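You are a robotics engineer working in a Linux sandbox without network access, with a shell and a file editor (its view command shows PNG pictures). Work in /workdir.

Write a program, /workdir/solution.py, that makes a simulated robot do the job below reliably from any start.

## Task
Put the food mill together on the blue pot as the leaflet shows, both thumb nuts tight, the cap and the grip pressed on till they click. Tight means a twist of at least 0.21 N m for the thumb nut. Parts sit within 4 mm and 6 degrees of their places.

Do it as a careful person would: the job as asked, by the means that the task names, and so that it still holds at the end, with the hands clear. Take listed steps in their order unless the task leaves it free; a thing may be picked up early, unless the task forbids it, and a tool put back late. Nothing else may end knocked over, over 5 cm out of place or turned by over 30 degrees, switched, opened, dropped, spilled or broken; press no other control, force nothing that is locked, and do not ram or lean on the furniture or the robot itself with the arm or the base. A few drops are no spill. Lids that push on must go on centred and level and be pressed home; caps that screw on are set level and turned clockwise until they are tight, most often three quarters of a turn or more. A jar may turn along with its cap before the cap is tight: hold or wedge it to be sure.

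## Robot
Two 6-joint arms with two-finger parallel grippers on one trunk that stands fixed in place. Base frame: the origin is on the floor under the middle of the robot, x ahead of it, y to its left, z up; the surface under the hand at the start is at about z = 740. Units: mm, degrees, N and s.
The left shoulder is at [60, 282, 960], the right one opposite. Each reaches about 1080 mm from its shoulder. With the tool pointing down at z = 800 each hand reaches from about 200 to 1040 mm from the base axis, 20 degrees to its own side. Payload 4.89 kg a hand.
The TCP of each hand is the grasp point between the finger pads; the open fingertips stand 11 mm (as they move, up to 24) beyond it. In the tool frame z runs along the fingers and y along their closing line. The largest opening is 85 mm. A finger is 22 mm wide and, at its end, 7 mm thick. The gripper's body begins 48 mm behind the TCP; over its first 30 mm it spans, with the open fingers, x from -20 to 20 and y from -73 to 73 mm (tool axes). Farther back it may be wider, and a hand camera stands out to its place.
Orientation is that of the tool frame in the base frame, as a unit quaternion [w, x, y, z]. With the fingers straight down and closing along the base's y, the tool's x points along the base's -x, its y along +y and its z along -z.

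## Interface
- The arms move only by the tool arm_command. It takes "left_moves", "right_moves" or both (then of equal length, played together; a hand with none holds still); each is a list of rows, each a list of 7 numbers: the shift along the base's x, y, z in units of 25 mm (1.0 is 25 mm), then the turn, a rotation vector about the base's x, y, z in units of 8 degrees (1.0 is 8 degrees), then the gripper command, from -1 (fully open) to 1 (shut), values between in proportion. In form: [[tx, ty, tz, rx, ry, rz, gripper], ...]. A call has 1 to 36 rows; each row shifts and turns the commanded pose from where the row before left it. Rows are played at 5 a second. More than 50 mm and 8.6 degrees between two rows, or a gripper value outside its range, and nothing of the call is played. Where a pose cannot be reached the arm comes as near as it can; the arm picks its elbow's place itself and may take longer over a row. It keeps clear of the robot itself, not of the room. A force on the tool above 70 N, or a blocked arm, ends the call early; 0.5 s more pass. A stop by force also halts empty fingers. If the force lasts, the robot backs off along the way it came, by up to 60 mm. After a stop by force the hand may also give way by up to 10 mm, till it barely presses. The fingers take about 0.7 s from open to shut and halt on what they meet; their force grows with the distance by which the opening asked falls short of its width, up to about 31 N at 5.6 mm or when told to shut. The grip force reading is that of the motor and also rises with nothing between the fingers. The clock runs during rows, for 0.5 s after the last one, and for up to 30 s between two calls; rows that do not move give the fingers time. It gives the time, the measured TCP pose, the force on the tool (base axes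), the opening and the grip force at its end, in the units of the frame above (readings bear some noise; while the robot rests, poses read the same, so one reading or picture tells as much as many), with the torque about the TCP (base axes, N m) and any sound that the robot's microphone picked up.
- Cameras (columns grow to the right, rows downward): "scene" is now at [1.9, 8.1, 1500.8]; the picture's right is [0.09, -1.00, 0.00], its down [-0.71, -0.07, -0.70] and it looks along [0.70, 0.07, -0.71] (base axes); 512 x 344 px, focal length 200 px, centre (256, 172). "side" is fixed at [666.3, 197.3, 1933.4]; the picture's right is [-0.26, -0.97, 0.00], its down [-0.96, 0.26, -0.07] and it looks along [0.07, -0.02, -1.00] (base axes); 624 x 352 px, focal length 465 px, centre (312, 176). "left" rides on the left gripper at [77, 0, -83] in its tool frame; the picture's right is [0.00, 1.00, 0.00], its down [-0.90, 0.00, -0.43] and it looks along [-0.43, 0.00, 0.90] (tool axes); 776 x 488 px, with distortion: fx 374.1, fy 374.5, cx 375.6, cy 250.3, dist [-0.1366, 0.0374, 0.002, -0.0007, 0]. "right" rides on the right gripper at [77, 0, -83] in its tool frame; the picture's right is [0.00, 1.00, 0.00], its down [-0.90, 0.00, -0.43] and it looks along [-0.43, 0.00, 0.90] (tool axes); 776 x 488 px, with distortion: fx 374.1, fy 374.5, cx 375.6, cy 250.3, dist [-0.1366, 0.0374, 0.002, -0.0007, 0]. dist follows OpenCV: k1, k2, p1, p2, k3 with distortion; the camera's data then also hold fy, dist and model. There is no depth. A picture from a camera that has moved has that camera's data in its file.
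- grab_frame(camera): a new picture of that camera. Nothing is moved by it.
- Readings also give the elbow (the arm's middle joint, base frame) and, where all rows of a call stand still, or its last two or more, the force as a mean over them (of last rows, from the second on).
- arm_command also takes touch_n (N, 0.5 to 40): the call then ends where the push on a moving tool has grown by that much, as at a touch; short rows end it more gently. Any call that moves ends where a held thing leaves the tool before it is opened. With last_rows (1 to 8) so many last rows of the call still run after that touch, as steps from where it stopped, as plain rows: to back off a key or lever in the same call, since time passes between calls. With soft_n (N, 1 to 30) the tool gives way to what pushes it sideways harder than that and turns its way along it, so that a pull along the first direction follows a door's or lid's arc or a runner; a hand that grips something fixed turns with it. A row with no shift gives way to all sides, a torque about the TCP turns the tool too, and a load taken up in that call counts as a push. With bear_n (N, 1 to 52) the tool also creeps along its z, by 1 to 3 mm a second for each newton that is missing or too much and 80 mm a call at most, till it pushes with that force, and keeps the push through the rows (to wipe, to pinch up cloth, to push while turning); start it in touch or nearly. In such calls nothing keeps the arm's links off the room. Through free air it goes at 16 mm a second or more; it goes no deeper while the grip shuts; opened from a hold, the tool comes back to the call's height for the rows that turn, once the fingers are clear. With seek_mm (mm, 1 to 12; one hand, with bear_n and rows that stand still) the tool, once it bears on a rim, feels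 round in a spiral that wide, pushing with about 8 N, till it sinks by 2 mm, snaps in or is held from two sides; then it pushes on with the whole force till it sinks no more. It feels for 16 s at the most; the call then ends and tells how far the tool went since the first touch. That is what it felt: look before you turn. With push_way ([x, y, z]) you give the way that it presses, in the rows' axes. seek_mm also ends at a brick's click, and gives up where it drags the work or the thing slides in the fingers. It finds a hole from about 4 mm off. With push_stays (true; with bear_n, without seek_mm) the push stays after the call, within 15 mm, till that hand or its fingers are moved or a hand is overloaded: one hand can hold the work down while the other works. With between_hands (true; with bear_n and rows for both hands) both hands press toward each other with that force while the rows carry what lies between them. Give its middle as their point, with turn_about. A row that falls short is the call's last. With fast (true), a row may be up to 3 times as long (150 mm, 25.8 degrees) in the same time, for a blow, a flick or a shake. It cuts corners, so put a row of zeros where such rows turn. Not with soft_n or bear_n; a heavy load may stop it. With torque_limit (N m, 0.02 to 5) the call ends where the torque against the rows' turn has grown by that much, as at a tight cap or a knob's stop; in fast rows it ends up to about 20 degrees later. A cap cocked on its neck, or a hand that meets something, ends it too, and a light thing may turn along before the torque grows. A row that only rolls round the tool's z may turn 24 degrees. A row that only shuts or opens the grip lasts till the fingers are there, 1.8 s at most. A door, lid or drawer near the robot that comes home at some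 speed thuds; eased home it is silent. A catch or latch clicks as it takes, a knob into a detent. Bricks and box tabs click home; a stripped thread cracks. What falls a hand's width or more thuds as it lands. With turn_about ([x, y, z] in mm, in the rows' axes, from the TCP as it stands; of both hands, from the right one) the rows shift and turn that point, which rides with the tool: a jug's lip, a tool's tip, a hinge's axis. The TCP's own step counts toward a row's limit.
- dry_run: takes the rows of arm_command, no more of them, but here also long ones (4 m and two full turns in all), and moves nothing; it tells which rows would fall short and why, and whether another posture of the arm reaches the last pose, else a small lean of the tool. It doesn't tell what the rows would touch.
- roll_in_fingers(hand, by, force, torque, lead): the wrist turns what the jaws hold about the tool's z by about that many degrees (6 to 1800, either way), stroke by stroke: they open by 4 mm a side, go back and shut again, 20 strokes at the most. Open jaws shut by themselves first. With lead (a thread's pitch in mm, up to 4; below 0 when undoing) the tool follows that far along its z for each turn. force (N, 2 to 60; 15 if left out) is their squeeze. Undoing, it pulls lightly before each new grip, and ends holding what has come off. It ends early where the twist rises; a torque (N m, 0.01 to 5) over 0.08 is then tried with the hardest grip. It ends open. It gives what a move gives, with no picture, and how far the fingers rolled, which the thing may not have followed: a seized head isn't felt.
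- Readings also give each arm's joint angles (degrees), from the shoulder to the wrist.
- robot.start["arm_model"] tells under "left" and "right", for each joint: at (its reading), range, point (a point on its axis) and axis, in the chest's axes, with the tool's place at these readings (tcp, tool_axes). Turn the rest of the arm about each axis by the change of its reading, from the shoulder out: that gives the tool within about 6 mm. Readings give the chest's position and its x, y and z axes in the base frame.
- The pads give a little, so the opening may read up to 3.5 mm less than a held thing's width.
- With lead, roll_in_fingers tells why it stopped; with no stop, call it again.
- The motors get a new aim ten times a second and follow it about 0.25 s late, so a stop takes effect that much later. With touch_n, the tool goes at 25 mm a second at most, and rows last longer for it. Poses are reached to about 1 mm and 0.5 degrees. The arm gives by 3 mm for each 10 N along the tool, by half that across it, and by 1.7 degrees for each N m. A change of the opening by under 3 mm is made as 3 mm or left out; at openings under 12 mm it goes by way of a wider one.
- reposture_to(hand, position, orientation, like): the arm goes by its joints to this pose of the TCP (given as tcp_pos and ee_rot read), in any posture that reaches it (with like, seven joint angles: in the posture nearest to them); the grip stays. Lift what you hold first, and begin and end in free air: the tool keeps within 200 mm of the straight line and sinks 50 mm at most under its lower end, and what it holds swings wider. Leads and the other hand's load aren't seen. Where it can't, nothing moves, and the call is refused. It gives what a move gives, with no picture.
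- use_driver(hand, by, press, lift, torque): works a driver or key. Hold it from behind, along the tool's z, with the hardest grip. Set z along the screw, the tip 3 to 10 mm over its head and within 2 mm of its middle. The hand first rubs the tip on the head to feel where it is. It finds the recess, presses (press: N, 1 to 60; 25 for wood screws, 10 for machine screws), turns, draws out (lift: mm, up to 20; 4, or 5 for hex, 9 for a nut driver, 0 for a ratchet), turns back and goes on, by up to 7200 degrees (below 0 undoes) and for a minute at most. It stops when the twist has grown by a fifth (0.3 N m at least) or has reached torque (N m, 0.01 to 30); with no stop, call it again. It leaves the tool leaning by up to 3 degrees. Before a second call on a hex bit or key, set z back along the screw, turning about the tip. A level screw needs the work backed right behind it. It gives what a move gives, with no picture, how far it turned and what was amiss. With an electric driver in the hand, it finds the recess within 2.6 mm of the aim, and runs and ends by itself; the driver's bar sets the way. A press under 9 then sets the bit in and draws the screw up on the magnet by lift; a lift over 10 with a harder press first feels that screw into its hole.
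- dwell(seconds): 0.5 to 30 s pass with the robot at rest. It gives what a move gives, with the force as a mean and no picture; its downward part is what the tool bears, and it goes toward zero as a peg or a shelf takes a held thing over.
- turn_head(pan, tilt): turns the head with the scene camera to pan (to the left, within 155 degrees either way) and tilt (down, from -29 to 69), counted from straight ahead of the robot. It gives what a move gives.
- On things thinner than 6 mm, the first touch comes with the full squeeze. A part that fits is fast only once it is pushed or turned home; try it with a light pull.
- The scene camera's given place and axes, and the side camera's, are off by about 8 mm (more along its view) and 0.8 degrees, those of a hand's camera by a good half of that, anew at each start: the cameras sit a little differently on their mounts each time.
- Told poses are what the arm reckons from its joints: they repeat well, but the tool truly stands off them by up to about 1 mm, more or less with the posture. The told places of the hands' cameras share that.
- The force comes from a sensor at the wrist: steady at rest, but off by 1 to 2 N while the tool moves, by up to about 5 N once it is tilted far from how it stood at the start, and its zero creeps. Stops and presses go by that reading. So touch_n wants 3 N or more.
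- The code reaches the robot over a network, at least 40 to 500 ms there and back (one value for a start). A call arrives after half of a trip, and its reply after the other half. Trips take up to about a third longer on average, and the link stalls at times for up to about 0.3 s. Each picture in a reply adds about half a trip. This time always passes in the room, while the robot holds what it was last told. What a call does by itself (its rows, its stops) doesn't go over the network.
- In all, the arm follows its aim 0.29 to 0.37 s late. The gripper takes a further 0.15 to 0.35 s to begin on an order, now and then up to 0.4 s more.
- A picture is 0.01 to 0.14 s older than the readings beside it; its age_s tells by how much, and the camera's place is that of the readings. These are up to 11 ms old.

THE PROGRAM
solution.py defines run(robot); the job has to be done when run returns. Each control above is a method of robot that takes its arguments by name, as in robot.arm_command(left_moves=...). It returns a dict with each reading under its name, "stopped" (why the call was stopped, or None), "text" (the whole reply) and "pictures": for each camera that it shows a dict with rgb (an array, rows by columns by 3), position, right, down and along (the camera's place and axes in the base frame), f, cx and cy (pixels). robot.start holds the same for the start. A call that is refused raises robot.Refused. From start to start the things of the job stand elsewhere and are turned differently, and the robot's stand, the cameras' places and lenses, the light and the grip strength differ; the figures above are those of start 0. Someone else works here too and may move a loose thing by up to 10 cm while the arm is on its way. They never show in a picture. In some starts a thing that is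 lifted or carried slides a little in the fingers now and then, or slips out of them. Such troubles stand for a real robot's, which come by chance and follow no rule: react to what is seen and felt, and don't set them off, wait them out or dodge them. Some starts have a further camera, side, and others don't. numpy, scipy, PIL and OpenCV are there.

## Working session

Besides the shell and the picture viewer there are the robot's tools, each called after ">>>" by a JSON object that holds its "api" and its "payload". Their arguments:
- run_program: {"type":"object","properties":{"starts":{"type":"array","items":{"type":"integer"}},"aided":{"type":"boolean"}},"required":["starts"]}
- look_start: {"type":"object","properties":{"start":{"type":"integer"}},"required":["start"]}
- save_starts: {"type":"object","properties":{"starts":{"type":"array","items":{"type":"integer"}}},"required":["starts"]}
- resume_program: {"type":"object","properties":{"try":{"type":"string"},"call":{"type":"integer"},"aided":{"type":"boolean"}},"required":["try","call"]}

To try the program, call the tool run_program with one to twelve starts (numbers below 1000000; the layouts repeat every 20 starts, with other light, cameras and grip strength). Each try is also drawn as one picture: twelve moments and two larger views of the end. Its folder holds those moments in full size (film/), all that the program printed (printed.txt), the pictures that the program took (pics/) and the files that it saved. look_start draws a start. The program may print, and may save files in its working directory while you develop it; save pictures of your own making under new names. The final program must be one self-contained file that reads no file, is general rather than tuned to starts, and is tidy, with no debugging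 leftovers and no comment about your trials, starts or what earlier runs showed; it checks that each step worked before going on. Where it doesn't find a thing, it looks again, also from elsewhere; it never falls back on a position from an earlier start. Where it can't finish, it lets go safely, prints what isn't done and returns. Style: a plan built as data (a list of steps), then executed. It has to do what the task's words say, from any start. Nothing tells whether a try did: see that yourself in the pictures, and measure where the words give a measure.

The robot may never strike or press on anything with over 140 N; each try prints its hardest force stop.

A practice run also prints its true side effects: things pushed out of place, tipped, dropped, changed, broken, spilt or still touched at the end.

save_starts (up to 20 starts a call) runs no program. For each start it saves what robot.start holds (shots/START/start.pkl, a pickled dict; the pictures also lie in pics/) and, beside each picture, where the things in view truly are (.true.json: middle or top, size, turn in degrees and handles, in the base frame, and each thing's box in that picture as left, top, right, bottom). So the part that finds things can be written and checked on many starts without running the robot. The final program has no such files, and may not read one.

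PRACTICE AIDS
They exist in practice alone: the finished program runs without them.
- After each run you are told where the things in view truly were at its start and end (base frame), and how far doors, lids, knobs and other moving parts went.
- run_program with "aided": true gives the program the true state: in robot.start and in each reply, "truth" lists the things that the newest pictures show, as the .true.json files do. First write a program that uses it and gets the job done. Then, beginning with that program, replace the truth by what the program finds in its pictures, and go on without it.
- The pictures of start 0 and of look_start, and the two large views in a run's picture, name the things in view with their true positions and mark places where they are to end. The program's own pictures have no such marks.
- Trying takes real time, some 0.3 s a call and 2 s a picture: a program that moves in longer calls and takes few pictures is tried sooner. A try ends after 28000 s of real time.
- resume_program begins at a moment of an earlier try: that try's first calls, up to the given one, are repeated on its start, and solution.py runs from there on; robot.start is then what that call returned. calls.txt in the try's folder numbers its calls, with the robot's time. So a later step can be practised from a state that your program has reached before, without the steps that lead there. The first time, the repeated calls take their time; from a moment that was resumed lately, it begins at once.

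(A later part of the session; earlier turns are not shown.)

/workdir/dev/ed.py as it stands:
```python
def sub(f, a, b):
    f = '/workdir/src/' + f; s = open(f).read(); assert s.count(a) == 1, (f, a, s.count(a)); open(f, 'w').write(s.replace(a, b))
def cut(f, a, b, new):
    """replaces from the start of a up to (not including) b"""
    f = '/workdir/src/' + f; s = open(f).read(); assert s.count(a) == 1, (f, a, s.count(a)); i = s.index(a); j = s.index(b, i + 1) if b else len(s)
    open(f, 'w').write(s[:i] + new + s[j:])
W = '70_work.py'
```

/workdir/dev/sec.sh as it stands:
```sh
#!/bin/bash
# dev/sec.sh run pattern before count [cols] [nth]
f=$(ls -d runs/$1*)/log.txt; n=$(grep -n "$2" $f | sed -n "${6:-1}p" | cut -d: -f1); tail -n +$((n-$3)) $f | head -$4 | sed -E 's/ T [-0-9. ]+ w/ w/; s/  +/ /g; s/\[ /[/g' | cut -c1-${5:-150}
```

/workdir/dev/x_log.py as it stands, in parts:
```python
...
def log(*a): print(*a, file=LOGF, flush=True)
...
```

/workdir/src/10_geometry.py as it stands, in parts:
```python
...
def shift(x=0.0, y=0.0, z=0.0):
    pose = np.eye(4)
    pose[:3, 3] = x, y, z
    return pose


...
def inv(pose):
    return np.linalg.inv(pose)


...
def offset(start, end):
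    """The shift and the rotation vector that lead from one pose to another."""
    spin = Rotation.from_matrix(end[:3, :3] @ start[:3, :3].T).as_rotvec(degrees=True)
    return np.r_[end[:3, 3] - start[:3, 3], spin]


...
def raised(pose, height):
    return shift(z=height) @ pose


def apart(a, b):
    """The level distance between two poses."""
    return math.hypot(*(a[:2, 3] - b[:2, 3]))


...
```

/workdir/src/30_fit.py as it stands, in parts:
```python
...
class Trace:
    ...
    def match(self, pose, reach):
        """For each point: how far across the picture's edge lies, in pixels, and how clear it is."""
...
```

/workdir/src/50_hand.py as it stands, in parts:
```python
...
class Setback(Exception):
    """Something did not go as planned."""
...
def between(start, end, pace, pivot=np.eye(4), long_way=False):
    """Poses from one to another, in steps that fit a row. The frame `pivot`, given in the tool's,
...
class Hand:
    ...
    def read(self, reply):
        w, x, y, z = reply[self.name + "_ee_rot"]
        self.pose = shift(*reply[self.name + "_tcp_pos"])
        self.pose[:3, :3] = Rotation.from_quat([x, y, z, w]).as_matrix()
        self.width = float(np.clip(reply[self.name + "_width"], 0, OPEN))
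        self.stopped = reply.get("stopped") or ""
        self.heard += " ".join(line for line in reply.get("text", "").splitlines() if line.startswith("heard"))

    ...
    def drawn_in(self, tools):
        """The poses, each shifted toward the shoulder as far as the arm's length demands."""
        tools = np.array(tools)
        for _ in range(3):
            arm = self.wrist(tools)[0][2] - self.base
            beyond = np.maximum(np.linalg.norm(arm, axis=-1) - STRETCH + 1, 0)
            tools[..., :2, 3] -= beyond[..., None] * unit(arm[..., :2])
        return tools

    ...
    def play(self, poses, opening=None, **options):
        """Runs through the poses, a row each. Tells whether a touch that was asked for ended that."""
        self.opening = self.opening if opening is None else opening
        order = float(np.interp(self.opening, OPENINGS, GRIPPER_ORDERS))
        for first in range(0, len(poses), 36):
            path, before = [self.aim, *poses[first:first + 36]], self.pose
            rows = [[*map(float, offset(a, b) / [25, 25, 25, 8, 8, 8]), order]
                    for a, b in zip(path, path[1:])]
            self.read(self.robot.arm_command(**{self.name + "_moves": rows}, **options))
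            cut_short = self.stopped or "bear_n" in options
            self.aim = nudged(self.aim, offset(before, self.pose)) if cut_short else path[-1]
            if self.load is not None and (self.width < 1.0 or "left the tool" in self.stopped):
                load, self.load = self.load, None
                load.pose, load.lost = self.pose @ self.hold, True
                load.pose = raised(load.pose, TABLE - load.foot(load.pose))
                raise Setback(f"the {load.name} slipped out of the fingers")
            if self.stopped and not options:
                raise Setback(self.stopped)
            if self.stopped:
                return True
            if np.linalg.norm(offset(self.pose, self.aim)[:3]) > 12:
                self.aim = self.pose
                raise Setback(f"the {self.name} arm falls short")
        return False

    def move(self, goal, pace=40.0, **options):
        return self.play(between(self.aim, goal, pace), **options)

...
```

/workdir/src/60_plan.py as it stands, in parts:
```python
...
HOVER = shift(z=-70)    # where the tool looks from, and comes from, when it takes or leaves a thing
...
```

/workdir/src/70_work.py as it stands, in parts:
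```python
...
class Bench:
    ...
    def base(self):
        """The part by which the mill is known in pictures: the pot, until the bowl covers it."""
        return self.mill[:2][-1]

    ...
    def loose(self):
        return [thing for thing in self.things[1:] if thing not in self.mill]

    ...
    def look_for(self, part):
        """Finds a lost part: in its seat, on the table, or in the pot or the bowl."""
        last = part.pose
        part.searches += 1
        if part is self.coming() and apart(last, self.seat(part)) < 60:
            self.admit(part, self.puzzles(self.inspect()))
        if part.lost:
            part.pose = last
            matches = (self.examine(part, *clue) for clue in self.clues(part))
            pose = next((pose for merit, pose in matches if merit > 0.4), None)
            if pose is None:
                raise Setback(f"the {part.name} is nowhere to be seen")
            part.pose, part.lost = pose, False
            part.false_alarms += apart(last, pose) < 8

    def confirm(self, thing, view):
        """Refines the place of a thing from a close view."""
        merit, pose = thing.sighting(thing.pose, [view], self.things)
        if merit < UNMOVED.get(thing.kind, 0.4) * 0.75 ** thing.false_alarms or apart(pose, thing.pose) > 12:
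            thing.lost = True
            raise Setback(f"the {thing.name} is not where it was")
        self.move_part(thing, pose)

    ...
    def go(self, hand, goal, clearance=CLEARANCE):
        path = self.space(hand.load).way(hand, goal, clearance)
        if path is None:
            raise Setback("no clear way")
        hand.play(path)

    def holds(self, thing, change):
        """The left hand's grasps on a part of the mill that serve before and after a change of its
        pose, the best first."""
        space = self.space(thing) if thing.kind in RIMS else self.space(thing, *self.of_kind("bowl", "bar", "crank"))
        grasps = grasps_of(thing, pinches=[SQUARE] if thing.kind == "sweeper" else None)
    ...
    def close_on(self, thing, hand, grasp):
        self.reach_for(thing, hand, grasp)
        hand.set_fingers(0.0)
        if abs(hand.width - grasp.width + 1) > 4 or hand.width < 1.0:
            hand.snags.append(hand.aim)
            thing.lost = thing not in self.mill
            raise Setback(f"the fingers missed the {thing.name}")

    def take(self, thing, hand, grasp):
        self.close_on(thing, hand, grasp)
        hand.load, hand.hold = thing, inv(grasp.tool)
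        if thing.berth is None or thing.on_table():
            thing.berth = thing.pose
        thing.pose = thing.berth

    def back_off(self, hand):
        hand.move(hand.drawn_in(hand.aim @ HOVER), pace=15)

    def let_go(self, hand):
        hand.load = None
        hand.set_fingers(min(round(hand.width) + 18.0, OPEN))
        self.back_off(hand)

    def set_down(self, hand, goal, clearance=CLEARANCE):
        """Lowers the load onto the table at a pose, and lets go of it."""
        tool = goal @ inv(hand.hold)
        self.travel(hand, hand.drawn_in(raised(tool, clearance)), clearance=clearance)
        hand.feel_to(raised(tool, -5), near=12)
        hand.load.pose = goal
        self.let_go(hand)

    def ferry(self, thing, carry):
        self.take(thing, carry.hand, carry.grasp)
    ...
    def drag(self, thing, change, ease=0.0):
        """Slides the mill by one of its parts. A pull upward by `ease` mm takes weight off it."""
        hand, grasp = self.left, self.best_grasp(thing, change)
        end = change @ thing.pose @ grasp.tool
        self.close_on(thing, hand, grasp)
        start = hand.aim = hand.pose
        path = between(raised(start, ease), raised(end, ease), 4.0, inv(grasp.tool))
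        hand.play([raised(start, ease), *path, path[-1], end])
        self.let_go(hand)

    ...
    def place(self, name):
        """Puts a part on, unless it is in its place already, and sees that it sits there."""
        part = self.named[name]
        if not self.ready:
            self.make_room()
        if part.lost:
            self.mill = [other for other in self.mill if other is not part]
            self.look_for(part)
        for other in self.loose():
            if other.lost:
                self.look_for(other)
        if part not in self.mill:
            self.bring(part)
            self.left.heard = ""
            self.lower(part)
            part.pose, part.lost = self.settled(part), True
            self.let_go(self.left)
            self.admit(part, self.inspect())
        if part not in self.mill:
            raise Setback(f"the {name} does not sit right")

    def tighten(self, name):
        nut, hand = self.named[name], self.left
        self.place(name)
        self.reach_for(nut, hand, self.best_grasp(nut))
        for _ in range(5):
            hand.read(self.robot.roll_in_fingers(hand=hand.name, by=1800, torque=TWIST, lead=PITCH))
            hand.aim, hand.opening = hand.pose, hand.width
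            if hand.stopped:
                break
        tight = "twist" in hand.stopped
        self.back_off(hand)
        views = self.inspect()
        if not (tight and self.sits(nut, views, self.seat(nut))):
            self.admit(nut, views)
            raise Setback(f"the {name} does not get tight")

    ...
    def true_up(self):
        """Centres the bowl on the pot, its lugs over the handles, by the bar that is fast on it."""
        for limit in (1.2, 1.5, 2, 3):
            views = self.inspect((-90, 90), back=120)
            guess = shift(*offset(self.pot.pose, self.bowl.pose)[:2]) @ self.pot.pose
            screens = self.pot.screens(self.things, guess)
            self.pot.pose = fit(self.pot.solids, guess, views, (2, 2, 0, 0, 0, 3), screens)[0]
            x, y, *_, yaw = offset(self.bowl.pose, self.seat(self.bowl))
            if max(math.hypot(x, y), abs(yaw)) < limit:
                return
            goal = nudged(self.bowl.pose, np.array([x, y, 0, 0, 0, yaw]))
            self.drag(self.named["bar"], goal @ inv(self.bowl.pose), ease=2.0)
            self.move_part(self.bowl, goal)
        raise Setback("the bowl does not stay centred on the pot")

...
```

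```bash
cd /workdir; python3 - <<'E'
import re,numpy as np
for s in (3016,3018,3012,3008,3014,3017,3010,3011,3013,3015,3019):
    L=open('runs/019_start%d/log.txt'%s).read().split('\n')
    i=next(k for k,l in enumerate(L) if l.startswith('== place bowl')); pot=None; out=[]; looks=0
    P=[m for l in L if (m:=re.match(r'    fit pot \(([-0-9.]+) ([-0-9.]+) \S+ y(\S+) ',l))][-1]; P=np.array([float(P[k]) for k in (1,2,3)]); tag=''
    for k,l in enumerate(L[i:]):
        if m:=re.match(r'== (place|tighten|press|true_up|turn_straight|look_over) ?(\S*)',l):
            if not (m[1]=='place' and L[i+k-1].startswith(('== tighten','== press'))): tag=m[1][0].upper()+m[2][:2] if m[1]!='place' else m[2][:3]
        if l.startswith('== line_up') and '->' not in l: skip=True
        if '== line_up ->' in l: skip=False
        if (m:=re.match(r'    fit bowl \(([-0-9.]+) ([-0-9.]+) (\S+) y(\S+) ',l)) and float(m[3])>780 and 'look' in L[i+k-1] and not skip:
            d=np.array([float(m[j]) for j in (1,2,4)])-P; out.append('%s %.1f,%.1f,%.0f°'%(tag,d[0],d[1],(d[2]+90)%180-90))
    print(s,' | '.join(out[:1]+out[5:]))
E
dev/sec.sh 019_start3016 "== true_up" 0 60 150 | grep " t[0-9]"
```

```text
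3016 dis 1.0,-0.1,-0° | fir 0.9,-0.2,-0° | Tfi -0.6,0.7,-0° | sec -0.6,0.6,-1° | Tse -3.0,0.3,-1° | T -3.1,0.6,-1° | T -2.5,-0.2,0° | T -1.9,-0.9,0° | T -1.1,0.5,-0° | Tsw -1.2,0.1,-0° | cra -1.8,1.0,-0° | gri -1.7,1.0,-0° | cap -1.6,1.1,-0° | L -1.9,1.1,-0°
3018 dis -3.0,-1.1,1° | fir -2.8,-0.8,1° | Tfi 0.8,0.9,3° | sec 1.1,1.2,3° | Tse 2.6,0.4,1° | T 2.2,0.1,1° | T -1.0,-3.3,0° | T -0.4,1.8,0° | Tsw -0.6,2.1,0° | cra -0.8,2.4,0° | gri -0.5,2.4,0° | cap -0.7,2.5,0° | L -0.9,2.5,0°
3012 dis 0.2,-0.4,-2° | fir -0.8,1.0,-2° | Tfi 4.8,0.4,0° | sec 4.6,0.9,0° | Tse -2.8,1.3,3° | T -2.7,1.2,3° | T -0.2,1.1,0° | Tsw -0.6,1.4,0° | cra -0.3,1.2,0° | gri -0.2,1.5,0° | cap -0.3,1.4,0° | L -0.3,1.2,0°
3008 dis -0.6,-0.4,-0° | fir -0.7,-0.5,-0° | Tfi -0.5,-1.2,-2° | sec -0.5,-0.5,-2° | Tse 0.2,0.1,-4° | T 0.4,0.0,-4° | T 0.7,0.5,-0° | Tsw 0.9,0.6,-0° | cra 1.0,1.7,-0° | gri 1.0,1.9,-0° | cap 1.0,1.8,-0° | L 1.1,1.8,-0°
3014 dis 1.3,-0.3,-0° | fir 3.7,-0.1,0° | Tfi 3.5,1.8,-0° | sec 0.1,-1.9,1° | Tse -1.9,-2.0,0° | T -2.2,-1.3,0° | T -0.9,-0.9,0° | T -0.1,-0.4,0° | Tsw -0.3,-0.5,0° | Tsw -1.1,0.0,0° | cra -1.3,0.1,0° | gri -0.9,-0.2,0° | cap -1.0,0.2,0° | L -0.9,0.2,0°
3017 dis 0.2,0.1,-0° | fir 0.4,-0.2,-0° | Tfi 4.1,-0.8,1° | sec 4.1,-0.9,1° | Tse -1.2,-1.1,2° | T -1.1,-0.9,2° | T 1.7,0.5,-0° | T -0.2,0.1,-0° | Tsw 0.0,-0.1,-0° | cra -0.2,-0.3,-0° | gri 0.0,-0.3,-0° | cap 0.1,-0.2,-0° | L 0.0,-0.3,-0°
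3010 dis -1.9,0.1,-1° | fir -2.8,0.3,-1° | Tfi 3.6,0.4,2° | sec 3.3,0.5,1° | Tse 3.7,0.1,-1° | T 3.7,0.2,-1° | T -0.7,-0.7,0° | Tsw -1.0,-0.4,0° | cra -0.5,-0.4,0° | gri -0.7,-0.6,0° | cap -0.8,-0.4,0° | L -0.8,-0.4,0°
3011 dis -1.3,-0.7,-1° | fir -1.4,-0.8,-1° | Tfi -2.5,-1.4,-2° | sec -2.6,-1.2,-2° | Tse -3.2,-0.9,-3° | T -2.9,-0.9,-3° | T -0.5,0.6,0° | Tsw -0.8,0.7,0° | cra -0.9,0.6,0° | gri -0.7,0.6,0° | cap -0.7,0.5,0° | L -0.9,0.5,-0°
3013 dis -1.6,0.6,0° | fir -4.2,-2.0,0° | Tfi 0.7,-0.8,1° | sec 0.6,-0.9,1° | Tse -2.2,-0.2,1° | T -2.1,0.0,1° | T 0.3,-1.2,0° | Tsw -0.1,-1.1,0° | cra 0.0,-1.4,0° | gri -0.1,-1.3,0° | cap 0.2,-1.3,0° | L -0.3,-1.2,0°
3015 dis 1.8,0.7,0° | fir -2.0,-3.7,-1° | Tfi 4.4,-2.1,1° | sec 4.4,-1.7,1° | Tse 0.4,1.1,1° | T 0.3,1.1,1° | T 0.1,0.6,0° | Tsw -0.1,0.4,0° | Tsw 0.2,0.5,0° | cra -0.4,0.5,0° | gri -0.4,0.4,0° | cap -0.2,0.2,0° | L 0.1,0.4,0°
3019 dis 0.6,0.3,-1° | fir -1.2,-1.5,0° | Tfi 2.3,-0.7,2° | sec 2.2,-0.2,2° | Tse 3.1,-0.7,-1° | T 3.4,-0.4,-1° | T 0.5,0.3,0° | Tsw 0.4,0.4,0° | cra 0.3,0.4,0° | gri 0.2,0.2,0° | cap 0.2,0.2,0° | L 0.2,0.5,0°
194 t816 l 20 [40 177 0] -> [806.8 296. 1000.3] F [0. -0.2 -0.3] w 85.1 
195 look left nut[816.0, 67.0, 888.0] y107.0 t0 nut[791.0, 286.0, 888.0] y-163.0 t0
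196 t822 l 24 [0 -240 0] -> [806.9 56.2 1000.4] F [0.1 0.3 -0.3] w 85.1 
197 look left nut[816.0, 67.0, 888.0] y107.0 t0 nut[791.0, 286.0, 888.0] y-163.0 t0
198 t828 l 24 [-4 122 -34] -> [803.2 177.6 966.3] F [0.3 0. 0. ] w 44.1 
199 look left bar[803.0, 177.0, 877.0] y-83.0 t0
200 t829 l 1 [0 0 -15] -> [802.9 177.7 951.4] F [0.6 -0.2 -0.2] w 44.1 
201 t832 l 12 [-1 0 -56] touch_n=6 -> [801.9 177.6 896. ] F [0.4 -0.3 -0.2] w 44.1 
202 t834 l 3 [0 0 0] -> [802.8 177.5 896. ] F [3. -0.3 1.3] w 23.9 
203 t835 l 4 [2 0 0] -> [803.7 177. 895.9] F [-0.7 0. -0.6] w 23.9 
204 t837 l 3 [0 0 0] -> [803.7 177. 895.9] F [0.1 -0.1 -0.4] w 41.6 
205 t839 l 5 [0 0 70] -> [803.8 176.8 965.9] F [0.6 -0.1 -0.8] w 41.6 
206 t841 l 6 [1 120 34] -> [804.7 296.8 1000.5] F [0.3 -0.6 -0.5] w 85.1 
207 look left bar[804.0, 176.0, 877.0] y-82.0 t0
208 t846 l 24 [2 -240 0] -> [807.3 57.1 1000.1] F [0.7 -0.3 -0.6] w 85.1 
209 look left bar[804.0, 176.0, 877.0] y-82.0 t0
210 t852 l 24 [-4 119 -34] -> [803. 176.6 966.5] F [0.6 0.1 -0.3] w 44.5 
211 look left bar[804.0, 176.0, 877.0] y-82.0 t0
212 t854 l 1 [0 1 -15] -> [803.5 177.8 951.4] F [0.5 -0.4 0.5] w 44.5 
213 t857 l 12 [-1 0 -55] touch_n=6 -> [802.2 177.7 896.7] F [0.5 -0.3 0. ] w 44.5 
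214 t859 l 3 [0 0 0] -> [802.4 177.7 896.8] F [2.1 0. 0.1] w 23.9 
215 t860 l 4 [3 -1 0] -> [804.4 177.2 896.9] F [-3.6 -0.1 1.9] w 23.9 
216 t862 l 3 [0 0 0] -> [804.4 177.2 896.9] F [0.1 0. 0. ] w 41.6 
217 t864 l 5 [0 0 70] -> [805.4 177.3 966.1] F [0.3 0. -0.6] w 41.6 
218 t866 l 6 [1 120 34] -> [805.9 297. 999.8] F [0.4 -0.7 -0.6] w 85.1 
219 look left bar[804.0, 175.0, 877.0] y-82.0 t0
220 t872 l 24 [1 -240 0] -> [805.9 55.4 999.8] F [0.3 0.1 -0.3] w 85.1 
221 look left bar[804.0, 175.0, 877.0] y-82.0 t0
222 t878 l 24 [-2 122 -34] -> [803.3 176.6 966.5] F [0.5 -0.1 -0.3] w 44.5 
223 look left bar[804.0, 175.0, 877.0] y-82.0 t0
224 t879 l 1 [1 0 -14] -> [803.9 176.5 952.2] F [0.2 -0.4 0. ] w 44.5 
225 t882 l 12 [-1 0 -56] touch_n=6 -> [803.3 176.7 895.3] F [0.4 0. 0. ] w 44.5 
226 t884 l 3 [0 0 0] -> [803.3 176.7 895.5] F [0.1 0.1 1.4] w 23.9 
227 t887 l 4 [2 1 1] -> [804.7 178. 895.5] F [-0.4 -0.8 -1. ] w 23.9 
228 t889 l 3 [0 0 0] -> [804.8 177.6 896.4] F [0.6 -0.3 -0.4] w 41.6 
229 t891 l 5 [0 0 70] -> [804.3 177.8 966.3] F [-0.1 0. -0.3] w 41.6 
230 t893 l 6 [1 119 34] -> [805.4 296.5 1000.2] F [0.4 -0.1 -0.4] w 85.1 
231 look left bar[805.0, 177.0, 877.0] y-83.0 t0
232 t899 l 24 [1 -240 0] -> [805. 57.3 999.7] F [0.5 0.2 -0.7] w 84.7 
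233 look left bar[805.0, 177.0, 877.0] y-83.0 t0
```

```bash
cd /workdir; awk '/== slide_mill/{c=1} /== place bowl/{exit} c' runs/019_start3008/log.txt | grep -E "drag|look left pot|sightings|fit pot| t[0-9]+ +l [0-9]+ .* w [0-9]\.[0-9]|SETB" | sed -E 's/ T [-0-9. ]+ w/ w/; s/  +/ /g; s/\[ /[/g' | cut -c1-150; grep -m1 "== found" runs/019_start3008/log.txt | cut -c1-120;  awk '/== slide_mill/{c=1} /== place bowl/{exit} c' runs/019_start3017/log.txt | grep -E "drag|look left pot|sightings|fit pot| t[0-9]+ +l [0-9]+ .* w [0-9]\.[0-9]|SETB" | sed -E 's/ T [-0-9. ]+ w/ w/; s/  +/ /g; s/\[ /[/g' | cut -c1-150
```

```text
== drag pot 
80 look left pot[908.0, 147.0, 783.0] y-91.0 t0
 fit pot (906.3 147.2 740.0 y-91.6 l0.0) moved [-0.6 2.5 0. 0. 0. -1.1] sup 0.70
83 t221 l 3 [0 0 0] -> [846.6 210.4 822.3] F [1.1 -2. 0.5] w 5.1 
84 t226 l 22 [-6 24 0] -> [840.7 234.9 822.3] F [2.1 -2.5 0.7] w 6.8 
88 look left pot[889.0, 164.0, 783.0] y-100.0 t0
90 look left pot[889.0, 164.0, 783.0] y-100.0 t0
92 look left pot[889.0, 164.0, 783.0] y-100.0 t0
 sightings 0.73(887.8 163.8 740.0 y79.5 l0.0) 0.00(859.9 -33.0 740.0 y84.3 l0.0) 0.00(1057.2 214.3 740.0 y153.3 l0.0)
== drag pot 
94 look left pot[889.0, 164.0, 783.0] y-100.0 t0
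 fit pot (887.5 164.3 740.0 y-101.1 l0.0) moved [-0.3 0.5 0. 0. 0. -0.6] sup 0.67
97 t252 l 3 [0 0 0] -> [839. 236.2 822.8] F [-1.1 -1.9 -0.1] w 5.1 
98 t255 l 11 [2 8 0] -> [841.9 243.5 823. ] F [2.6 -1.5 -0.5] w 6.8 
102 look left pot[886.0, 170.0, 783.0] y-104.0 t0
104 look left pot[886.0, 170.0, 783.0] y-104.0 t0
106 look left pot[886.0, 170.0, 783.0] y-104.0 t0
 sightings 0.74(885.2 169.9 740.0 y75.8 l0.0) 0.00(855.4 -27.9 740.0 y87.0 l0.0) 0.00(952.6 10.8 740.0 y70.0 l0.0)
== drag pot 
118 look left pot[886.0, 170.0, 783.0] y-104.0 t0
 fit pot (884.9 170.2 740.0 y-104.5 l0.0) moved [-0.3 0.3 0. 0. 0. -0.3] sup 0.69
121 t302 l 3 [0 0 0] -> [840.8 245.6 823.1] F [0.4 -2.8 0.1] w 5.1 
122 t305 l 8 [-11 10 -1] -> [831.4 255. 823.1] F [2.9 -3.3 0.9] w 5.5 
== SETBACK in make_room : the pot does not come within reach
127 look left pot[877.0, 181.0, 783.0] y-104.0 t0
129 look left pot[877.0, 181.0, 783.0] y-104.0 t0
131 look left pot[877.0, 181.0, 783.0] y-104.0 t0
 sightings 0.72(875.7 181.0 740.0 y76.2 l0.0) 0.00(702.8 187.4 740.0 y86.7 l0.0) 0.00(855.1 -20.3 740.0 y91.9 l0.0)
== found {'leaflet': '(1104.0 -88.0 740.0 y-84.0 l0.0)', 'pot': '(906.8 144.7 740.0 y89.5 l0.0)', 'bowl': '(875.7 529.7 
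== drag pot 
65 look left pot[900.0, 149.0, 783.0] y86.0 t0
 fit pot (898.1 148.8 740.0 y-94.9 l0.0) moved [-1.5 0.2 0. 0. 0. -1.8] sup 0.65
68 t204 l 3 [0 0 0] -> [831.6 92.9 823.1] F [3. -0.1 -0.1] w 5.1 
69 t208 l 17 [-37 29 -1] -> [794.5 120.6 823.1] F [3.1 -3. -0.3] w 5.6 
73 look left pot[869.0, 164.0, 783.0] y77.0 t0
75 look left pot[869.0, 164.0, 783.0] y77.0 t0
77 look left pot[869.0, 164.0, 783.0] y77.0 t0
 sightings 0.65(868.3 164.2 740.0 y76.6 l0.0) 0.01(1007.3 55.6 740.0 y97.7 l0.0) 0.01(896.0 -7.0 740.0 y140.1 l0.0)
```

```bash
cd /workdir; python3 - <<'E'
exec(open('dev/ed.py').read())
sub('50_hand.py','''            if np.linalg.norm(offset(self.pose, self.aim)[:3]) > 12:
                self.aim = self.pose
                raise Setback(f"the {self.name} arm falls short")
''','')
sub(W,'''        hand.play(path)

    def holds''','''        hand.play(path)
        if np.linalg.norm(offset(hand.pose, goal)[:3]) > 12:
            hand.aim = hand.pose
            raise Setback(f"the {hand.name} arm falls short")

    def holds''')
sub(W,'''        hand.move(hand.drawn_in(hand.aim @ HOVER), pace=15)
''','''        hand.move(hand.drawn_in(hand.aim @ HOVER), pace=15)
        hand.aim = hand.pose
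''')
cut(W,'''        end = change @ thing.pose @ grasp.tool
        self.close_on''','''        self.let_go(hand)

    def recover''','''        self.close_on(thing, hand, grasp)
        start = hand.aim = hand.pose
        along = (inv(thing.pose @ grasp.tool) @ start)[0, 3]
        end = change @ thing.pose @ grasp.tool @ shift(along)
        path = between(raised(start, ease), raised(end, ease), 4.0, inv(grasp.tool))
        hand.play([raised(start, ease), *path, path[-1], end])
        for _ in range(5):
            if apart(hand.pose, end) > 0.5:
                hand.play([shift(*0.7 * offset(hand.pose, end)[:2]) @ hand.aim])
''')
sub(W,'''    def confirm(self, thing, view):''','''    def take_stock(self):
        """Looks for the loose parts that are lost, but not yet for those that a wide one may cover."""
        for part in self.loose():
            covers = [other for other in self.loose() if other.span > 100 and not other.lost]
            if part.lost and all(apart(cover.pose, part.pose) > cover.span for cover in covers):
                self.look_for(part)

    def confirm(self, thing, view):''')
sub(W,'''        for other in self.loose():
            if other.lost:
                self.look_for(other)
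        if part not in''','''        self.take_stock()
        if part not in''')
sub(W,'''                if part.lost:
                    self.look_for(part)
                room = mill''','''                self.take_stock()
                room = mill''')
sub(W,'''        for _ in range(3):
            if self.base.lost:''','''        for _ in range(5):
            if self.base.lost:''')
sub(W,"for limit in (1.2, 1.5, 2, 3):","for limit in (1.0, 1.2, 1.4, 1.7, 2.0, 2.5):")
E
python3 dev/mk.py - "$(cat dev/x_chaos.py; echo; echo 'CHAOS = (3, 0)')"
```

```text
2150 lines
```

>>> {"api": "run_program", "payload": {"starts": [4000,4001,4002,4003,4004,4005,4006,4007,4008,4009,4010,4011], "aided": true}}

```text
start 4000: the program ran to its end; ended at 1362 s after 399 calls; force stops 0; side effects: none; picture: runs/020_start4000/film.png
truly, at the start (base frame, mm): blue enamel pot middle [799.0, 226.0, 783.0], turned -90.0 degrees; food mill bowl middle [873.0, 611.0, 790.0], turned 29.0 degrees; sieve disc middle [830.0, -1.0, 751.0], turned -82.0 degrees; spiral sweeper middle [827.0, -183.0, 798.0], turned -63.0 degrees; coil spring middle [574.0, 88.0, 754.0], turned 18.0 degrees; white collar middle [653.0, 494.0, 746.0], turned -92.0 degrees; cross bar middle [692.0, -80.0, 748.0], turned -82.0 degrees; red crank middle [592.0, -15.0, 758.0], turned 146.0 degrees; thumb nut middle [611.0, 275.0, 748.0], turned 115.0 degrees; thumb nut middle [628.0, 337.0, 748.0], turned -24.0 degrees; wooden grip middle [576.0, -175.0, 755.0], turned 13.0 degrees; red cap middle [558.0, -102.0, 749.0], turned -36.0 degrees
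truly, at the end (base frame, mm): blue enamel pot middle [858.0, 282.0, 783.0], turned -88.0 degrees; food mill bowl middle [815.0, 283.0, 840.0], turned -88.0 degrees; sieve disc middle [860.0, 284.0, 804.0], turned -49.0 degrees; spiral sweeper middle [859.0, 284.0, 854.0], turned -87.0 degrees; coil spring middle [859.0, 283.0, 843.0], turned 59.0 degrees; white collar middle [859.0, 284.0, 863.0], turned -118.0 degrees; cross bar middle [860.0, 284.0, 877.0], turned -88.0 degrees; red crank middle [861.0, 248.0, 902.0], turned -88.0 degrees; thumb nut middle [864.0, 175.0, 888.0], turned 83.0 degrees; thumb nut middle [857.0, 395.0, 888.0], turned 24.0 degrees; wooden grip middle [862.0, 213.0, 916.0], turned -125.0 degrees; red cap middle [860.0, 284.0, 911.0], turned 28.0 degrees

start 4001: the program ran to its end; ended at 1267 s after 374 calls; force stops 0; side effects: none; picture: runs/020_start4001/film.png
truly, at the start (base frame, mm): blue enamel pot middle [808.0, 198.0, 783.0], turned -88.0 degrees; food mill bowl middle [856.0, 571.0, 790.0], turned -172.0 degrees; sieve disc middle [882.0, -73.0, 751.0], turned -142.0 degrees; spiral sweeper middle [865.0, -239.0, 798.0], turned -102.0 degrees; coil spring middle [650.0, 100.0, 754.0], turned -107.0 degrees; white collar middle [596.0, 252.0, 746.0], turned 76.0 degrees; cross bar middle [646.0, -203.0, 748.0], turned -177.0 degrees; red crank middle [602.0, 13.0, 758.0], turned -123.0 degrees; thumb nut middle [690.0, 370.0, 748.0], turned -89.0 degrees; thumb nut middle [664.0, 305.0, 748.0], turned -157.0 degrees; wooden grip middle [547.0, -80.0, 755.0], turned -154.0 degrees; red cap middle [678.0, -4.0, 749.0], turned -143.0 degrees
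truly, at the end (base frame, mm): blue enamel pot middle [808.0, 198.0, 783.0], turned -88.0 degrees; food mill bowl middle [762.0, 197.0, 840.0], turned -89.0 degrees; sieve disc middle [807.0, 198.0, 804.0], turned -108.0 degrees; spiral sweeper middle [807.0, 198.0, 854.0], turned -90.0 degrees; coil spring middle [808.0, 197.0, 843.0], turned -89.0 degrees; white collar middle [807.0, 198.0, 863.0], turned 74.0 degrees; cross bar middle [807.0, 197.0, 877.0], turned 91.0 degrees; red crank middle [808.0, 162.0, 902.0], turned -90.0 degrees; thumb nut middle [805.0, 308.0, 888.0], turned -110.0 degrees; thumb nut middle [809.0, 88.0, 888.0], turned 166.0 degrees; wooden grip middle [808.0, 127.0, 917.0], turned -123.0 degrees; red cap middle [807.0, 198.0, 911.0], turned -114.0 degrees

start 4002: the program ran to its end; ended at 1311 s after 398 calls; force stops 0; side effects: none; picture: runs/020_start4002/film.png
truly, at the start (base frame, mm): blue enamel pot middle [796.0, 226.0, 783.0], turned -93.0 degrees; food mill bowl middle [849.0, 577.0, 790.0], turned -172.0 degrees; sieve disc middle [901.0, 3.0, 752.0], turned -77.0 degrees; spiral sweeper middle [845.0, -186.0, 798.0], turned 152.0 degrees; coil spring middle [594.0, 436.0, 754.0], turned 138.0 degrees; white collar middle [624.0, 236.0, 746.0], turned -173.0 degrees; cross bar middle [704.0, -50.0, 748.0], turned 83.0 degrees; red crank middle [582.0, -23.0, 758.0], turned -98.0 degrees; thumb nut middle [649.0, 362.0, 748.0], turned 88.0 degrees; thumb nut middle [629.0, 76.0, 748.0], turned -18.0 degrees; wooden grip middle [664.0, -244.0, 754.0], turned -50.0 degrees; red cap middle [636.0, -36.0, 749.0], turned -39.0 degrees
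truly, at the end (base frame, mm): blue enamel pot middle [797.0, 226.0, 783.0], turned -92.0 degrees; food mill bowl middle [752.0, 228.0, 840.0], turned -93.0 degrees; sieve disc middle [797.0, 226.0, 804.0], turned -52.0 degrees; spiral sweeper middle [798.0, 226.0, 854.0], turned -91.0 degrees; coil spring middle [799.0, 225.0, 843.0], turned 169.0 degrees; white collar middle [798.0, 226.0, 863.0], turned 150.0 degrees; cross bar middle [798.0, 225.0, 877.0], turned 88.0 degrees; red crank middle [797.0, 190.0, 902.0], turned -91.0 degrees; thumb nut middle [802.0, 336.0, 888.0], turned 136.0 degrees; thumb nut middle [792.0, 116.0, 888.0], turned -36.0 degrees; wooden grip middle [797.0, 155.0, 916.0], turned -159.0 degrees; red cap middle [798.0, 225.0, 911.0], turned -6.0 degrees

start 4003: the program ran to its end; ended at 1314 s after 406 calls; force stops 0; side effects: none; picture: runs/020_start4003/film.png
truly, at the start (base frame, mm): blue enamel pot middle [822.0, 210.0, 783.0], turned -93.0 degrees; food mill bowl middle [758.0, 574.0, 790.0], turned 178.0 degrees; sieve disc middle [861.0, -57.0, 752.0], turned -94.0 degrees; spiral sweeper middle [835.0, -268.0, 798.0], turned -139.0 degrees; coil spring middle [609.0, 338.0, 754.0], turned 91.0 degrees; white collar middle [578.0, 147.0, 746.0], turned 108.0 degrees; cross bar middle [705.0, -100.0, 748.0], turned -90.0 degrees; red crank middle [644.0, 165.0, 758.0], turned 109.0 degrees; thumb nut middle [687.0, 320.0, 748.0], turned 27.0 degrees; thumb nut middle [629.0, 267.0, 748.0], turned -38.0 degrees; wooden grip middle [614.0, -132.0, 754.0], turned 164.0 degrees; red cap middle [654.0, -13.0, 749.0], turned 131.0 degrees
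truly, at the end (base frame, mm): blue enamel pot middle [820.0, 209.0, 783.0], turned -93.0 degrees; food mill bowl middle [775.0, 211.0, 840.0], turned -93.0 degrees; sieve disc middle [821.0, 209.0, 804.0], turned -35.0 degrees; spiral sweeper middle [821.0, 209.0, 854.0], turned -91.0 degrees; coil spring middle [821.0, 209.0, 843.0], turned -24.0 degrees; white collar middle [821.0, 209.0, 863.0], turned 99.0 degrees; cross bar middle [821.0, 210.0, 877.0], turned -93.0 degrees; red crank middle [821.0, 173.0, 902.0], turned -91.0 degrees; thumb nut middle [826.0, 319.0, 888.0], turned 175.0 degrees; thumb nut middle [815.0, 99.0, 888.0], turned -35.0 degrees; wooden grip middle [820.0, 138.0, 916.0], turned -180.0 degrees; red cap middle [822.0, 209.0, 911.0], turned 161.0 degrees

start 4004: the program ran to its end; ended at 1566 s after 492 calls; force stops 0; side effects: none; picture: runs/020_start4004/film.png
truly, at the start (base frame, mm): blue enamel pot middle [888.0, 183.0, 783.0], turned 86.0 degrees; food mill bowl middle [778.0, 556.0, 790.0], turned 129.0 degrees; sieve disc middle [908.0, -54.0, 751.0], turned -2.0 degrees; spiral sweeper middle [893.0, -197.0, 798.0], turned -97.0 degrees; coil spring middle [735.0, 175.0, 754.0], turned 170.0 degrees; white collar middle [635.0, 158.0, 746.0], turned 180.0 degrees; cross bar middle [694.0, -180.0, 748.0], turned -63.0 degrees; red crank middle [691.0, 54.0, 758.0], turned 87.0 degrees; thumb nut middle [741.0, 260.0, 748.0], turned 81.0 degrees; thumb nut middle [580.0, -64.0, 748.0], turned -8.0 degrees; wooden grip middle [891.0, -370.0, 755.0], turned -66.0 degrees; red cap middle [623.0, 18.0, 749.0], turned 85.0 degrees
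truly, at the end (base frame, mm): blue enamel pot middle [874.0, 195.0, 783.0], turned 83.0 degrees; food mill bowl middle [830.0, 201.0, 840.0], turned -96.0 degrees; sieve disc middle [875.0, 197.0, 804.0], turned -164.0 degrees; spiral sweeper middle [875.0, 197.0, 854.0], turned -99.0 degrees; coil spring middle [874.0, 198.0, 843.0], turned 103.0 degrees; white collar middle [875.0, 197.0, 863.0], turned 171.0 degrees; cross bar middle [875.0, 196.0, 877.0], turned 83.0 degrees; red crank middle [869.0, 162.0, 902.0], turned -99.0 degrees; thumb nut middle [887.0, 306.0, 888.0], turned 58.0 degrees; thumb nut middle [863.0, 87.0, 888.0], turned -106.0 degrees; wooden grip middle [863.0, 127.0, 916.0], turned 164.0 degrees; red cap middle [875.0, 197.0, 911.0], turned 106.0 degrees

start 4005: the program ran to its end; ended at 2423 s after 798 calls; force stops 0; side effects: fm cap on the floor; picture: runs/020_start4005/film.png
truly, at the start (base frame, mm): blue enamel pot middle [850.0, 256.0, 783.0], turned -95.0 degrees; food mill bowl middle [942.0, 645.0, 790.0], turned -126.0 degrees; sieve disc middle [872.0, 11.0, 751.0], turned 18.0 degrees; spiral sweeper middle [889.0, -250.0, 798.0], turned 99.0 degrees; coil spring middle [639.0, 215.0, 754.0], turned -175.0 degrees; white collar middle [709.0, 349.0, 746.0], turned 10.0 degrees; cross bar middle [750.0, -37.0, 748.0], turned -88.0 degrees; red crank middle [657.0, -32.0, 758.0], turned 169.0 degrees; thumb nut middle [653.0, 478.0, 748.0], turned 150.0 degrees; thumb nut middle [658.0, 146.0, 748.0], turned 42.0 degrees; wooden grip middle [606.0, 87.0, 754.0], turned 171.0 degrees; red cap middle [707.0, -214.0, 749.0], turned -108.0 degrees
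truly, at the end (base frame, mm): blue enamel pot middle [850.0, 256.0, 783.0], turned -94.0 degrees; food mill bowl middle [805.0, 259.0, 840.0], turned -94.0 degrees; sieve disc middle [850.0, 256.0, 804.0], turned 43.0 degrees; spiral sweeper middle [850.0, 255.0, 854.0], turned -93.0 degrees; coil spring middle [849.0, 255.0, 843.0], turned 122.0 degrees; white collar middle [849.0, 255.0, 863.0], turned -25.0 degrees; cross bar middle [850.0, 255.0, 877.0], turned 86.0 degrees; red crank middle [848.0, 219.0, 901.0], turned -93.0 degrees; thumb nut middle [842.0, 146.0, 888.0], turned 176.0 degrees; thumb nut middle [858.0, 365.0, 888.0], turned 46.0 degrees; wooden grip middle [846.0, 183.0, 913.0], turned -127.0 degrees; red cap middle [-1.0, 811.0, 11.0], turned 22.0 degrees
FAILED ('place', 'cap') the cap is nowhere to be seen

start 4006: the program ran to its end; ended at 1672 s after 504 calls; force stops 0; side effects: none; picture: runs/020_start4006/film.png
truly, at the start (base frame, mm): blue enamel pot middle [867.0, 147.0, 783.0], turned -78.0 degrees; food mill bowl middle [940.0, 512.0, 790.0], turned -174.0 degrees; sieve disc middle [904.0, -154.0, 751.0], turned 61.0 degrees; spiral sweeper middle [923.0, -344.0, 798.0], turned 35.0 degrees; coil spring middle [718.0, 100.0, 754.0], turned -50.0 degrees; white collar middle [704.0, -3.0, 746.0], turned -94.0 degrees; cross bar middle [774.0, -157.0, 748.0], turned -88.0 degrees; red crank middle [682.0, -114.0, 758.0], turned -9.0 degrees; thumb nut middle [648.0, 134.0, 748.0], turned -83.0 degrees; thumb nut middle [630.0, 68.0, 748.0], turned 98.0 degrees; wooden grip middle [737.0, -324.0, 754.0], turned -118.0 degrees; red cap middle [622.0, 348.0, 749.0], turned -47.0 degrees
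truly, at the end (base frame, mm): blue enamel pot middle [858.0, 157.0, 783.0], turned -99.0 degrees; food mill bowl middle [814.0, 164.0, 840.0], turned -100.0 degrees; sieve disc middle [859.0, 156.0, 804.0], turned -9.0 degrees; spiral sweeper middle [859.0, 156.0, 854.0], turned -100.0 degrees; coil spring middle [858.0, 156.0, 843.0], turned 111.0 degrees; white collar middle [858.0, 156.0, 863.0], turned -123.0 degrees; cross bar middle [859.0, 155.0, 877.0], turned 81.0 degrees; red crank middle [853.0, 121.0, 903.0], turned -99.0 degrees; thumb nut middle [840.0, 48.0, 888.0], turned -53.0 degrees; thumb nut middle [877.0, 264.0, 888.0], turned 102.0 degrees; wooden grip middle [848.0, 86.0, 917.0], turned -152.0 degrees; red cap middle [859.0, 156.0, 911.0], turned -58.0 degrees

start 4007: the program ran to its end; ended at 1315 s after 360 calls; force stops 0; side effects: none; picture: runs/020_start4007/film.png
truly, at the start (base frame, mm): blue enamel pot middle [791.0, 257.0, 783.0], turned -90.0 degrees; food mill bowl middle [893.0, 602.0, 790.0], turned -41.0 degrees; sieve disc middle [807.0, 39.0, 752.0], turned -93.0 degrees; spiral sweeper middle [814.0, -201.0, 798.0], turned 11.0 degrees; coil spring middle [666.0, 290.0, 754.0], turned 180.0 degrees; white collar middle [641.0, 346.0, 746.0], turned 15.0 degrees; cross bar middle [686.0, -48.0, 748.0], turned -101.0 degrees; red crank middle [593.0, -136.0, 758.0], turned 90.0 degrees; thumb nut middle [604.0, 257.0, 748.0], turned 101.0 degrees; thumb nut middle [588.0, -33.0, 748.0], turned 157.0 degrees; wooden grip middle [645.0, 143.0, 754.0], turned -166.0 degrees; red cap middle [781.0, -100.0, 749.0], turned 16.0 degrees
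truly, at the end (base frame, mm): blue enamel pot middle [791.0, 257.0, 783.0], turned -90.0 degrees; food mill bowl middle [746.0, 257.0, 840.0], turned -90.0 degrees; sieve disc middle [792.0, 257.0, 804.0], turned -62.0 degrees; spiral sweeper middle [793.0, 256.0, 854.0], turned -90.0 degrees; coil spring middle [792.0, 256.0, 843.0], turned -171.0 degrees; white collar middle [793.0, 256.0, 863.0], turned 74.0 degrees; cross bar middle [793.0, 256.0, 877.0], turned -90.0 degrees; red crank middle [793.0, 221.0, 902.0], turned -90.0 degrees; thumb nut middle [791.0, 147.0, 888.0], turned 56.0 degrees; thumb nut middle [792.0, 367.0, 888.0], turned 141.0 degrees; wooden grip middle [792.0, 185.0, 916.0], turned 8.0 degrees; red cap middle [793.0, 256.0, 911.0], turned 46.0 degrees

start 4008: the program ran to its end; ended at 1427 s after 444 calls; force stops 0; side effects: none; picture: runs/020_start4008/film.png
truly, at the start (base frame, mm): blue enamel pot middle [908.0, 145.0, 783.0], turned -91.0 degrees; food mill bowl middle [913.0, 504.0, 790.0], turned 55.0 degrees; sieve disc middle [1003.0, -78.0, 752.0], turned -90.0 degrees; spiral sweeper middle [976.0, -235.0, 798.0], turned 65.0 degrees; coil spring middle [700.0, 159.0, 754.0], turned -97.0 degrees; white collar middle [778.0, 184.0, 746.0], turned 125.0 degrees; cross bar middle [737.0, -95.0, 748.0], turned -80.0 degrees; red crank middle [660.0, 86.0, 758.0], turned 92.0 degrees; thumb nut middle [736.0, 251.0, 748.0], turned -117.0 degrees; thumb nut middle [655.0, -109.0, 748.0], turned -2.0 degrees; wooden grip middle [758.0, 63.0, 754.0], turned -109.0 degrees; red cap middle [832.0, -147.0, 749.0], turned 51.0 degrees
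truly, at the end (base frame, mm): blue enamel pot middle [881.0, 167.0, 783.0], turned -110.0 degrees; food mill bowl middle [839.0, 182.0, 840.0], turned -110.0 degrees; sieve disc middle [882.0, 167.0, 804.0], turned -51.0 degrees; spiral sweeper middle [882.0, 167.0, 854.0], turned -110.0 degrees; coil spring middle [882.0, 167.0, 843.0], turned 18.0 degrees; white collar middle [882.0, 167.0, 863.0], turned 136.0 degrees; cross bar middle [881.0, 167.0, 877.0], turned 70.0 degrees; red crank middle [870.0, 134.0, 902.0], turned -110.0 degrees; thumb nut middle [920.0, 270.0, 888.0], turned 77.0 degrees; thumb nut middle [844.0, 63.0, 888.0], turned -14.0 degrees; wooden grip middle [857.0, 101.0, 917.0], turned 103.0 degrees; red cap middle [882.0, 167.0, 911.0], turned 60.0 degrees

start 4009: the program ran to its end; ended at 1624 s after 440 calls; force stops 0; side effects: none; picture: runs/020_start4009/film.png
truly, at the start (base frame, mm): blue enamel pot middle [796.0, 279.0, 783.0], turned -86.0 degrees; food mill bowl middle [852.0, 630.0, 790.0], turned 42.0 degrees; sieve disc middle [821.0, 59.0, 752.0], turned -92.0 degrees; spiral sweeper middle [828.0, -212.0, 798.0], turned -75.0 degrees; coil spring middle [680.0, 108.0, 754.0], turned -162.0 degrees; white collar middle [641.0, 248.0, 746.0], turned 56.0 degrees; cross bar middle [591.0, -61.0, 748.0], turned 94.0 degrees; red crank middle [789.0, -54.0, 758.0], turned 152.0 degrees; thumb nut middle [648.0, 320.0, 748.0], turned -154.0 degrees; thumb nut middle [660.0, 159.0, 748.0], turned -166.0 degrees; wooden grip middle [928.0, -43.0, 755.0], turned 34.0 degrees; red cap middle [585.0, 314.0, 749.0], turned -19.0 degrees
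truly, at the end (base frame, mm): blue enamel pot middle [797.0, 278.0, 783.0], turned -87.0 degrees; food mill bowl middle [751.0, 275.0, 840.0], turned -87.0 degrees; sieve disc middle [796.0, 278.0, 804.0], turned -88.0 degrees; spiral sweeper middle [796.0, 278.0, 854.0], turned -85.0 degrees; coil spring middle [797.0, 277.0, 843.0], turned 148.0 degrees; white collar middle [797.0, 278.0, 863.0], turned 31.0 degrees; cross bar middle [797.0, 278.0, 877.0], turned 93.0 degrees; red crank middle [799.0, 242.0, 902.0], turned -85.0 degrees; thumb nut middle [802.0, 168.0, 888.0], turned -92.0 degrees; thumb nut middle [790.0, 387.0, 888.0], turned 164.0 degrees; wooden grip middle [802.0, 207.0, 916.0], turned -175.0 degrees; red cap middle [796.0, 277.0, 911.0], turned -13.0 degrees

start 4010: the program ran to its end; ended at 1293 s after 404 calls; force stops 0; side effects: none; picture: runs/020_start4010/film.png
truly, at the start (base frame, mm): blue enamel pot middle [833.0, 249.0, 783.0], turned -88.0 degrees; food mill bowl middle [747.0, 614.0, 790.0], turned 115.0 degrees; sieve disc middle [768.0, 19.0, 751.0], turned -94.0 degrees; spiral sweeper middle [857.0, -229.0, 798.0], turned -114.0 degrees; coil spring middle [675.0, 269.0, 754.0], turned 149.0 degrees; white collar middle [582.0, 298.0, 746.0], turned -141.0 degrees; cross bar middle [664.0, -12.0, 748.0], turned -88.0 degrees; red crank middle [617.0, 9.0, 758.0], turned -94.0 degrees; thumb nut middle [588.0, 376.0, 748.0], turned 162.0 degrees; thumb nut middle [526.0, -42.0, 748.0], turned 83.0 degrees; wooden grip middle [601.0, -184.0, 754.0], turned -176.0 degrees; red cap middle [579.0, 177.0, 749.0], turned 3.0 degrees
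truly, at the end (base frame, mm): blue enamel pot middle [835.0, 250.0, 783.0], turned -88.0 degrees; food mill bowl middle [789.0, 249.0, 840.0], turned -88.0 degrees; sieve disc middle [835.0, 250.0, 804.0], turned 27.0 degrees; spiral sweeper middle [835.0, 249.0, 854.0], turned -87.0 degrees; coil spring middle [836.0, 249.0, 843.0], turned 133.0 degrees; white collar middle [836.0, 250.0, 863.0], turned -139.0 degrees; cross bar middle [835.0, 249.0, 877.0], turned -88.0 degrees; red crank middle [838.0, 214.0, 902.0], turned -87.0 degrees; thumb nut middle [831.0, 360.0, 888.0], turned 141.0 degrees; thumb nut middle [838.0, 140.0, 888.0], turned 94.0 degrees; wooden grip middle [840.0, 179.0, 916.0], turned -171.0 degrees; red cap middle [835.0, 249.0, 911.0], turned 160.0 degrees

start 4011: the program ran to its end; ended at 1270 s after 385 calls; force stops 0; side effects: none; picture: runs/020_start4011/film.png
truly, at the start (base frame, mm): blue enamel pot middle [854.0, 322.0, 783.0], turned -89.0 degrees; food mill bowl middle [859.0, 696.0, 790.0], turned -164.0 degrees; sieve disc middle [911.0, 63.0, 752.0], turned -102.0 degrees; spiral sweeper middle [900.0, -140.0, 798.0], turned 59.0 degrees; coil spring middle [710.0, 293.0, 754.0], turned -145.0 degrees; white collar middle [682.0, 363.0, 746.0], turned 119.0 degrees; cross bar middle [759.0, 36.0, 748.0], turned -79.0 degrees; red crank middle [734.0, -183.0, 758.0], turned -103.0 degrees; thumb nut middle [677.0, 69.0, 748.0], turned 124.0 degrees; thumb nut middle [609.0, 233.0, 748.0], turned -180.0 degrees; wooden grip middle [666.0, 157.0, 755.0], turned -168.0 degrees; red cap middle [612.0, 419.0, 749.0], turned -104.0 degrees
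truly, at the end (base frame, mm): blue enamel pot middle [853.0, 321.0, 783.0], turned -91.0 degrees; food mill bowl middle [807.0, 323.0, 840.0], turned -91.0 degrees; sieve disc middle [852.0, 322.0, 804.0], turned -106.0 degrees; spiral sweeper middle [852.0, 323.0, 854.0], turned -91.0 degrees; coil spring middle [852.0, 322.0, 843.0], turned 156.0 degrees; white collar middle [851.0, 323.0, 863.0], turned 87.0 degrees; cross bar middle [852.0, 322.0, 877.0], turned 88.0 degrees; red crank middle [851.0, 287.0, 902.0], turned -91.0 degrees; thumb nut middle [855.0, 431.0, 888.0], turned 136.0 degrees; thumb nut middle [849.0, 211.0, 888.0], turned 168.0 degrees; wooden grip middle [850.0, 252.0, 916.0], turned 95.0 degrees; red cap middle [852.0, 323.0, 911.0], turned -104.0 degrees
```

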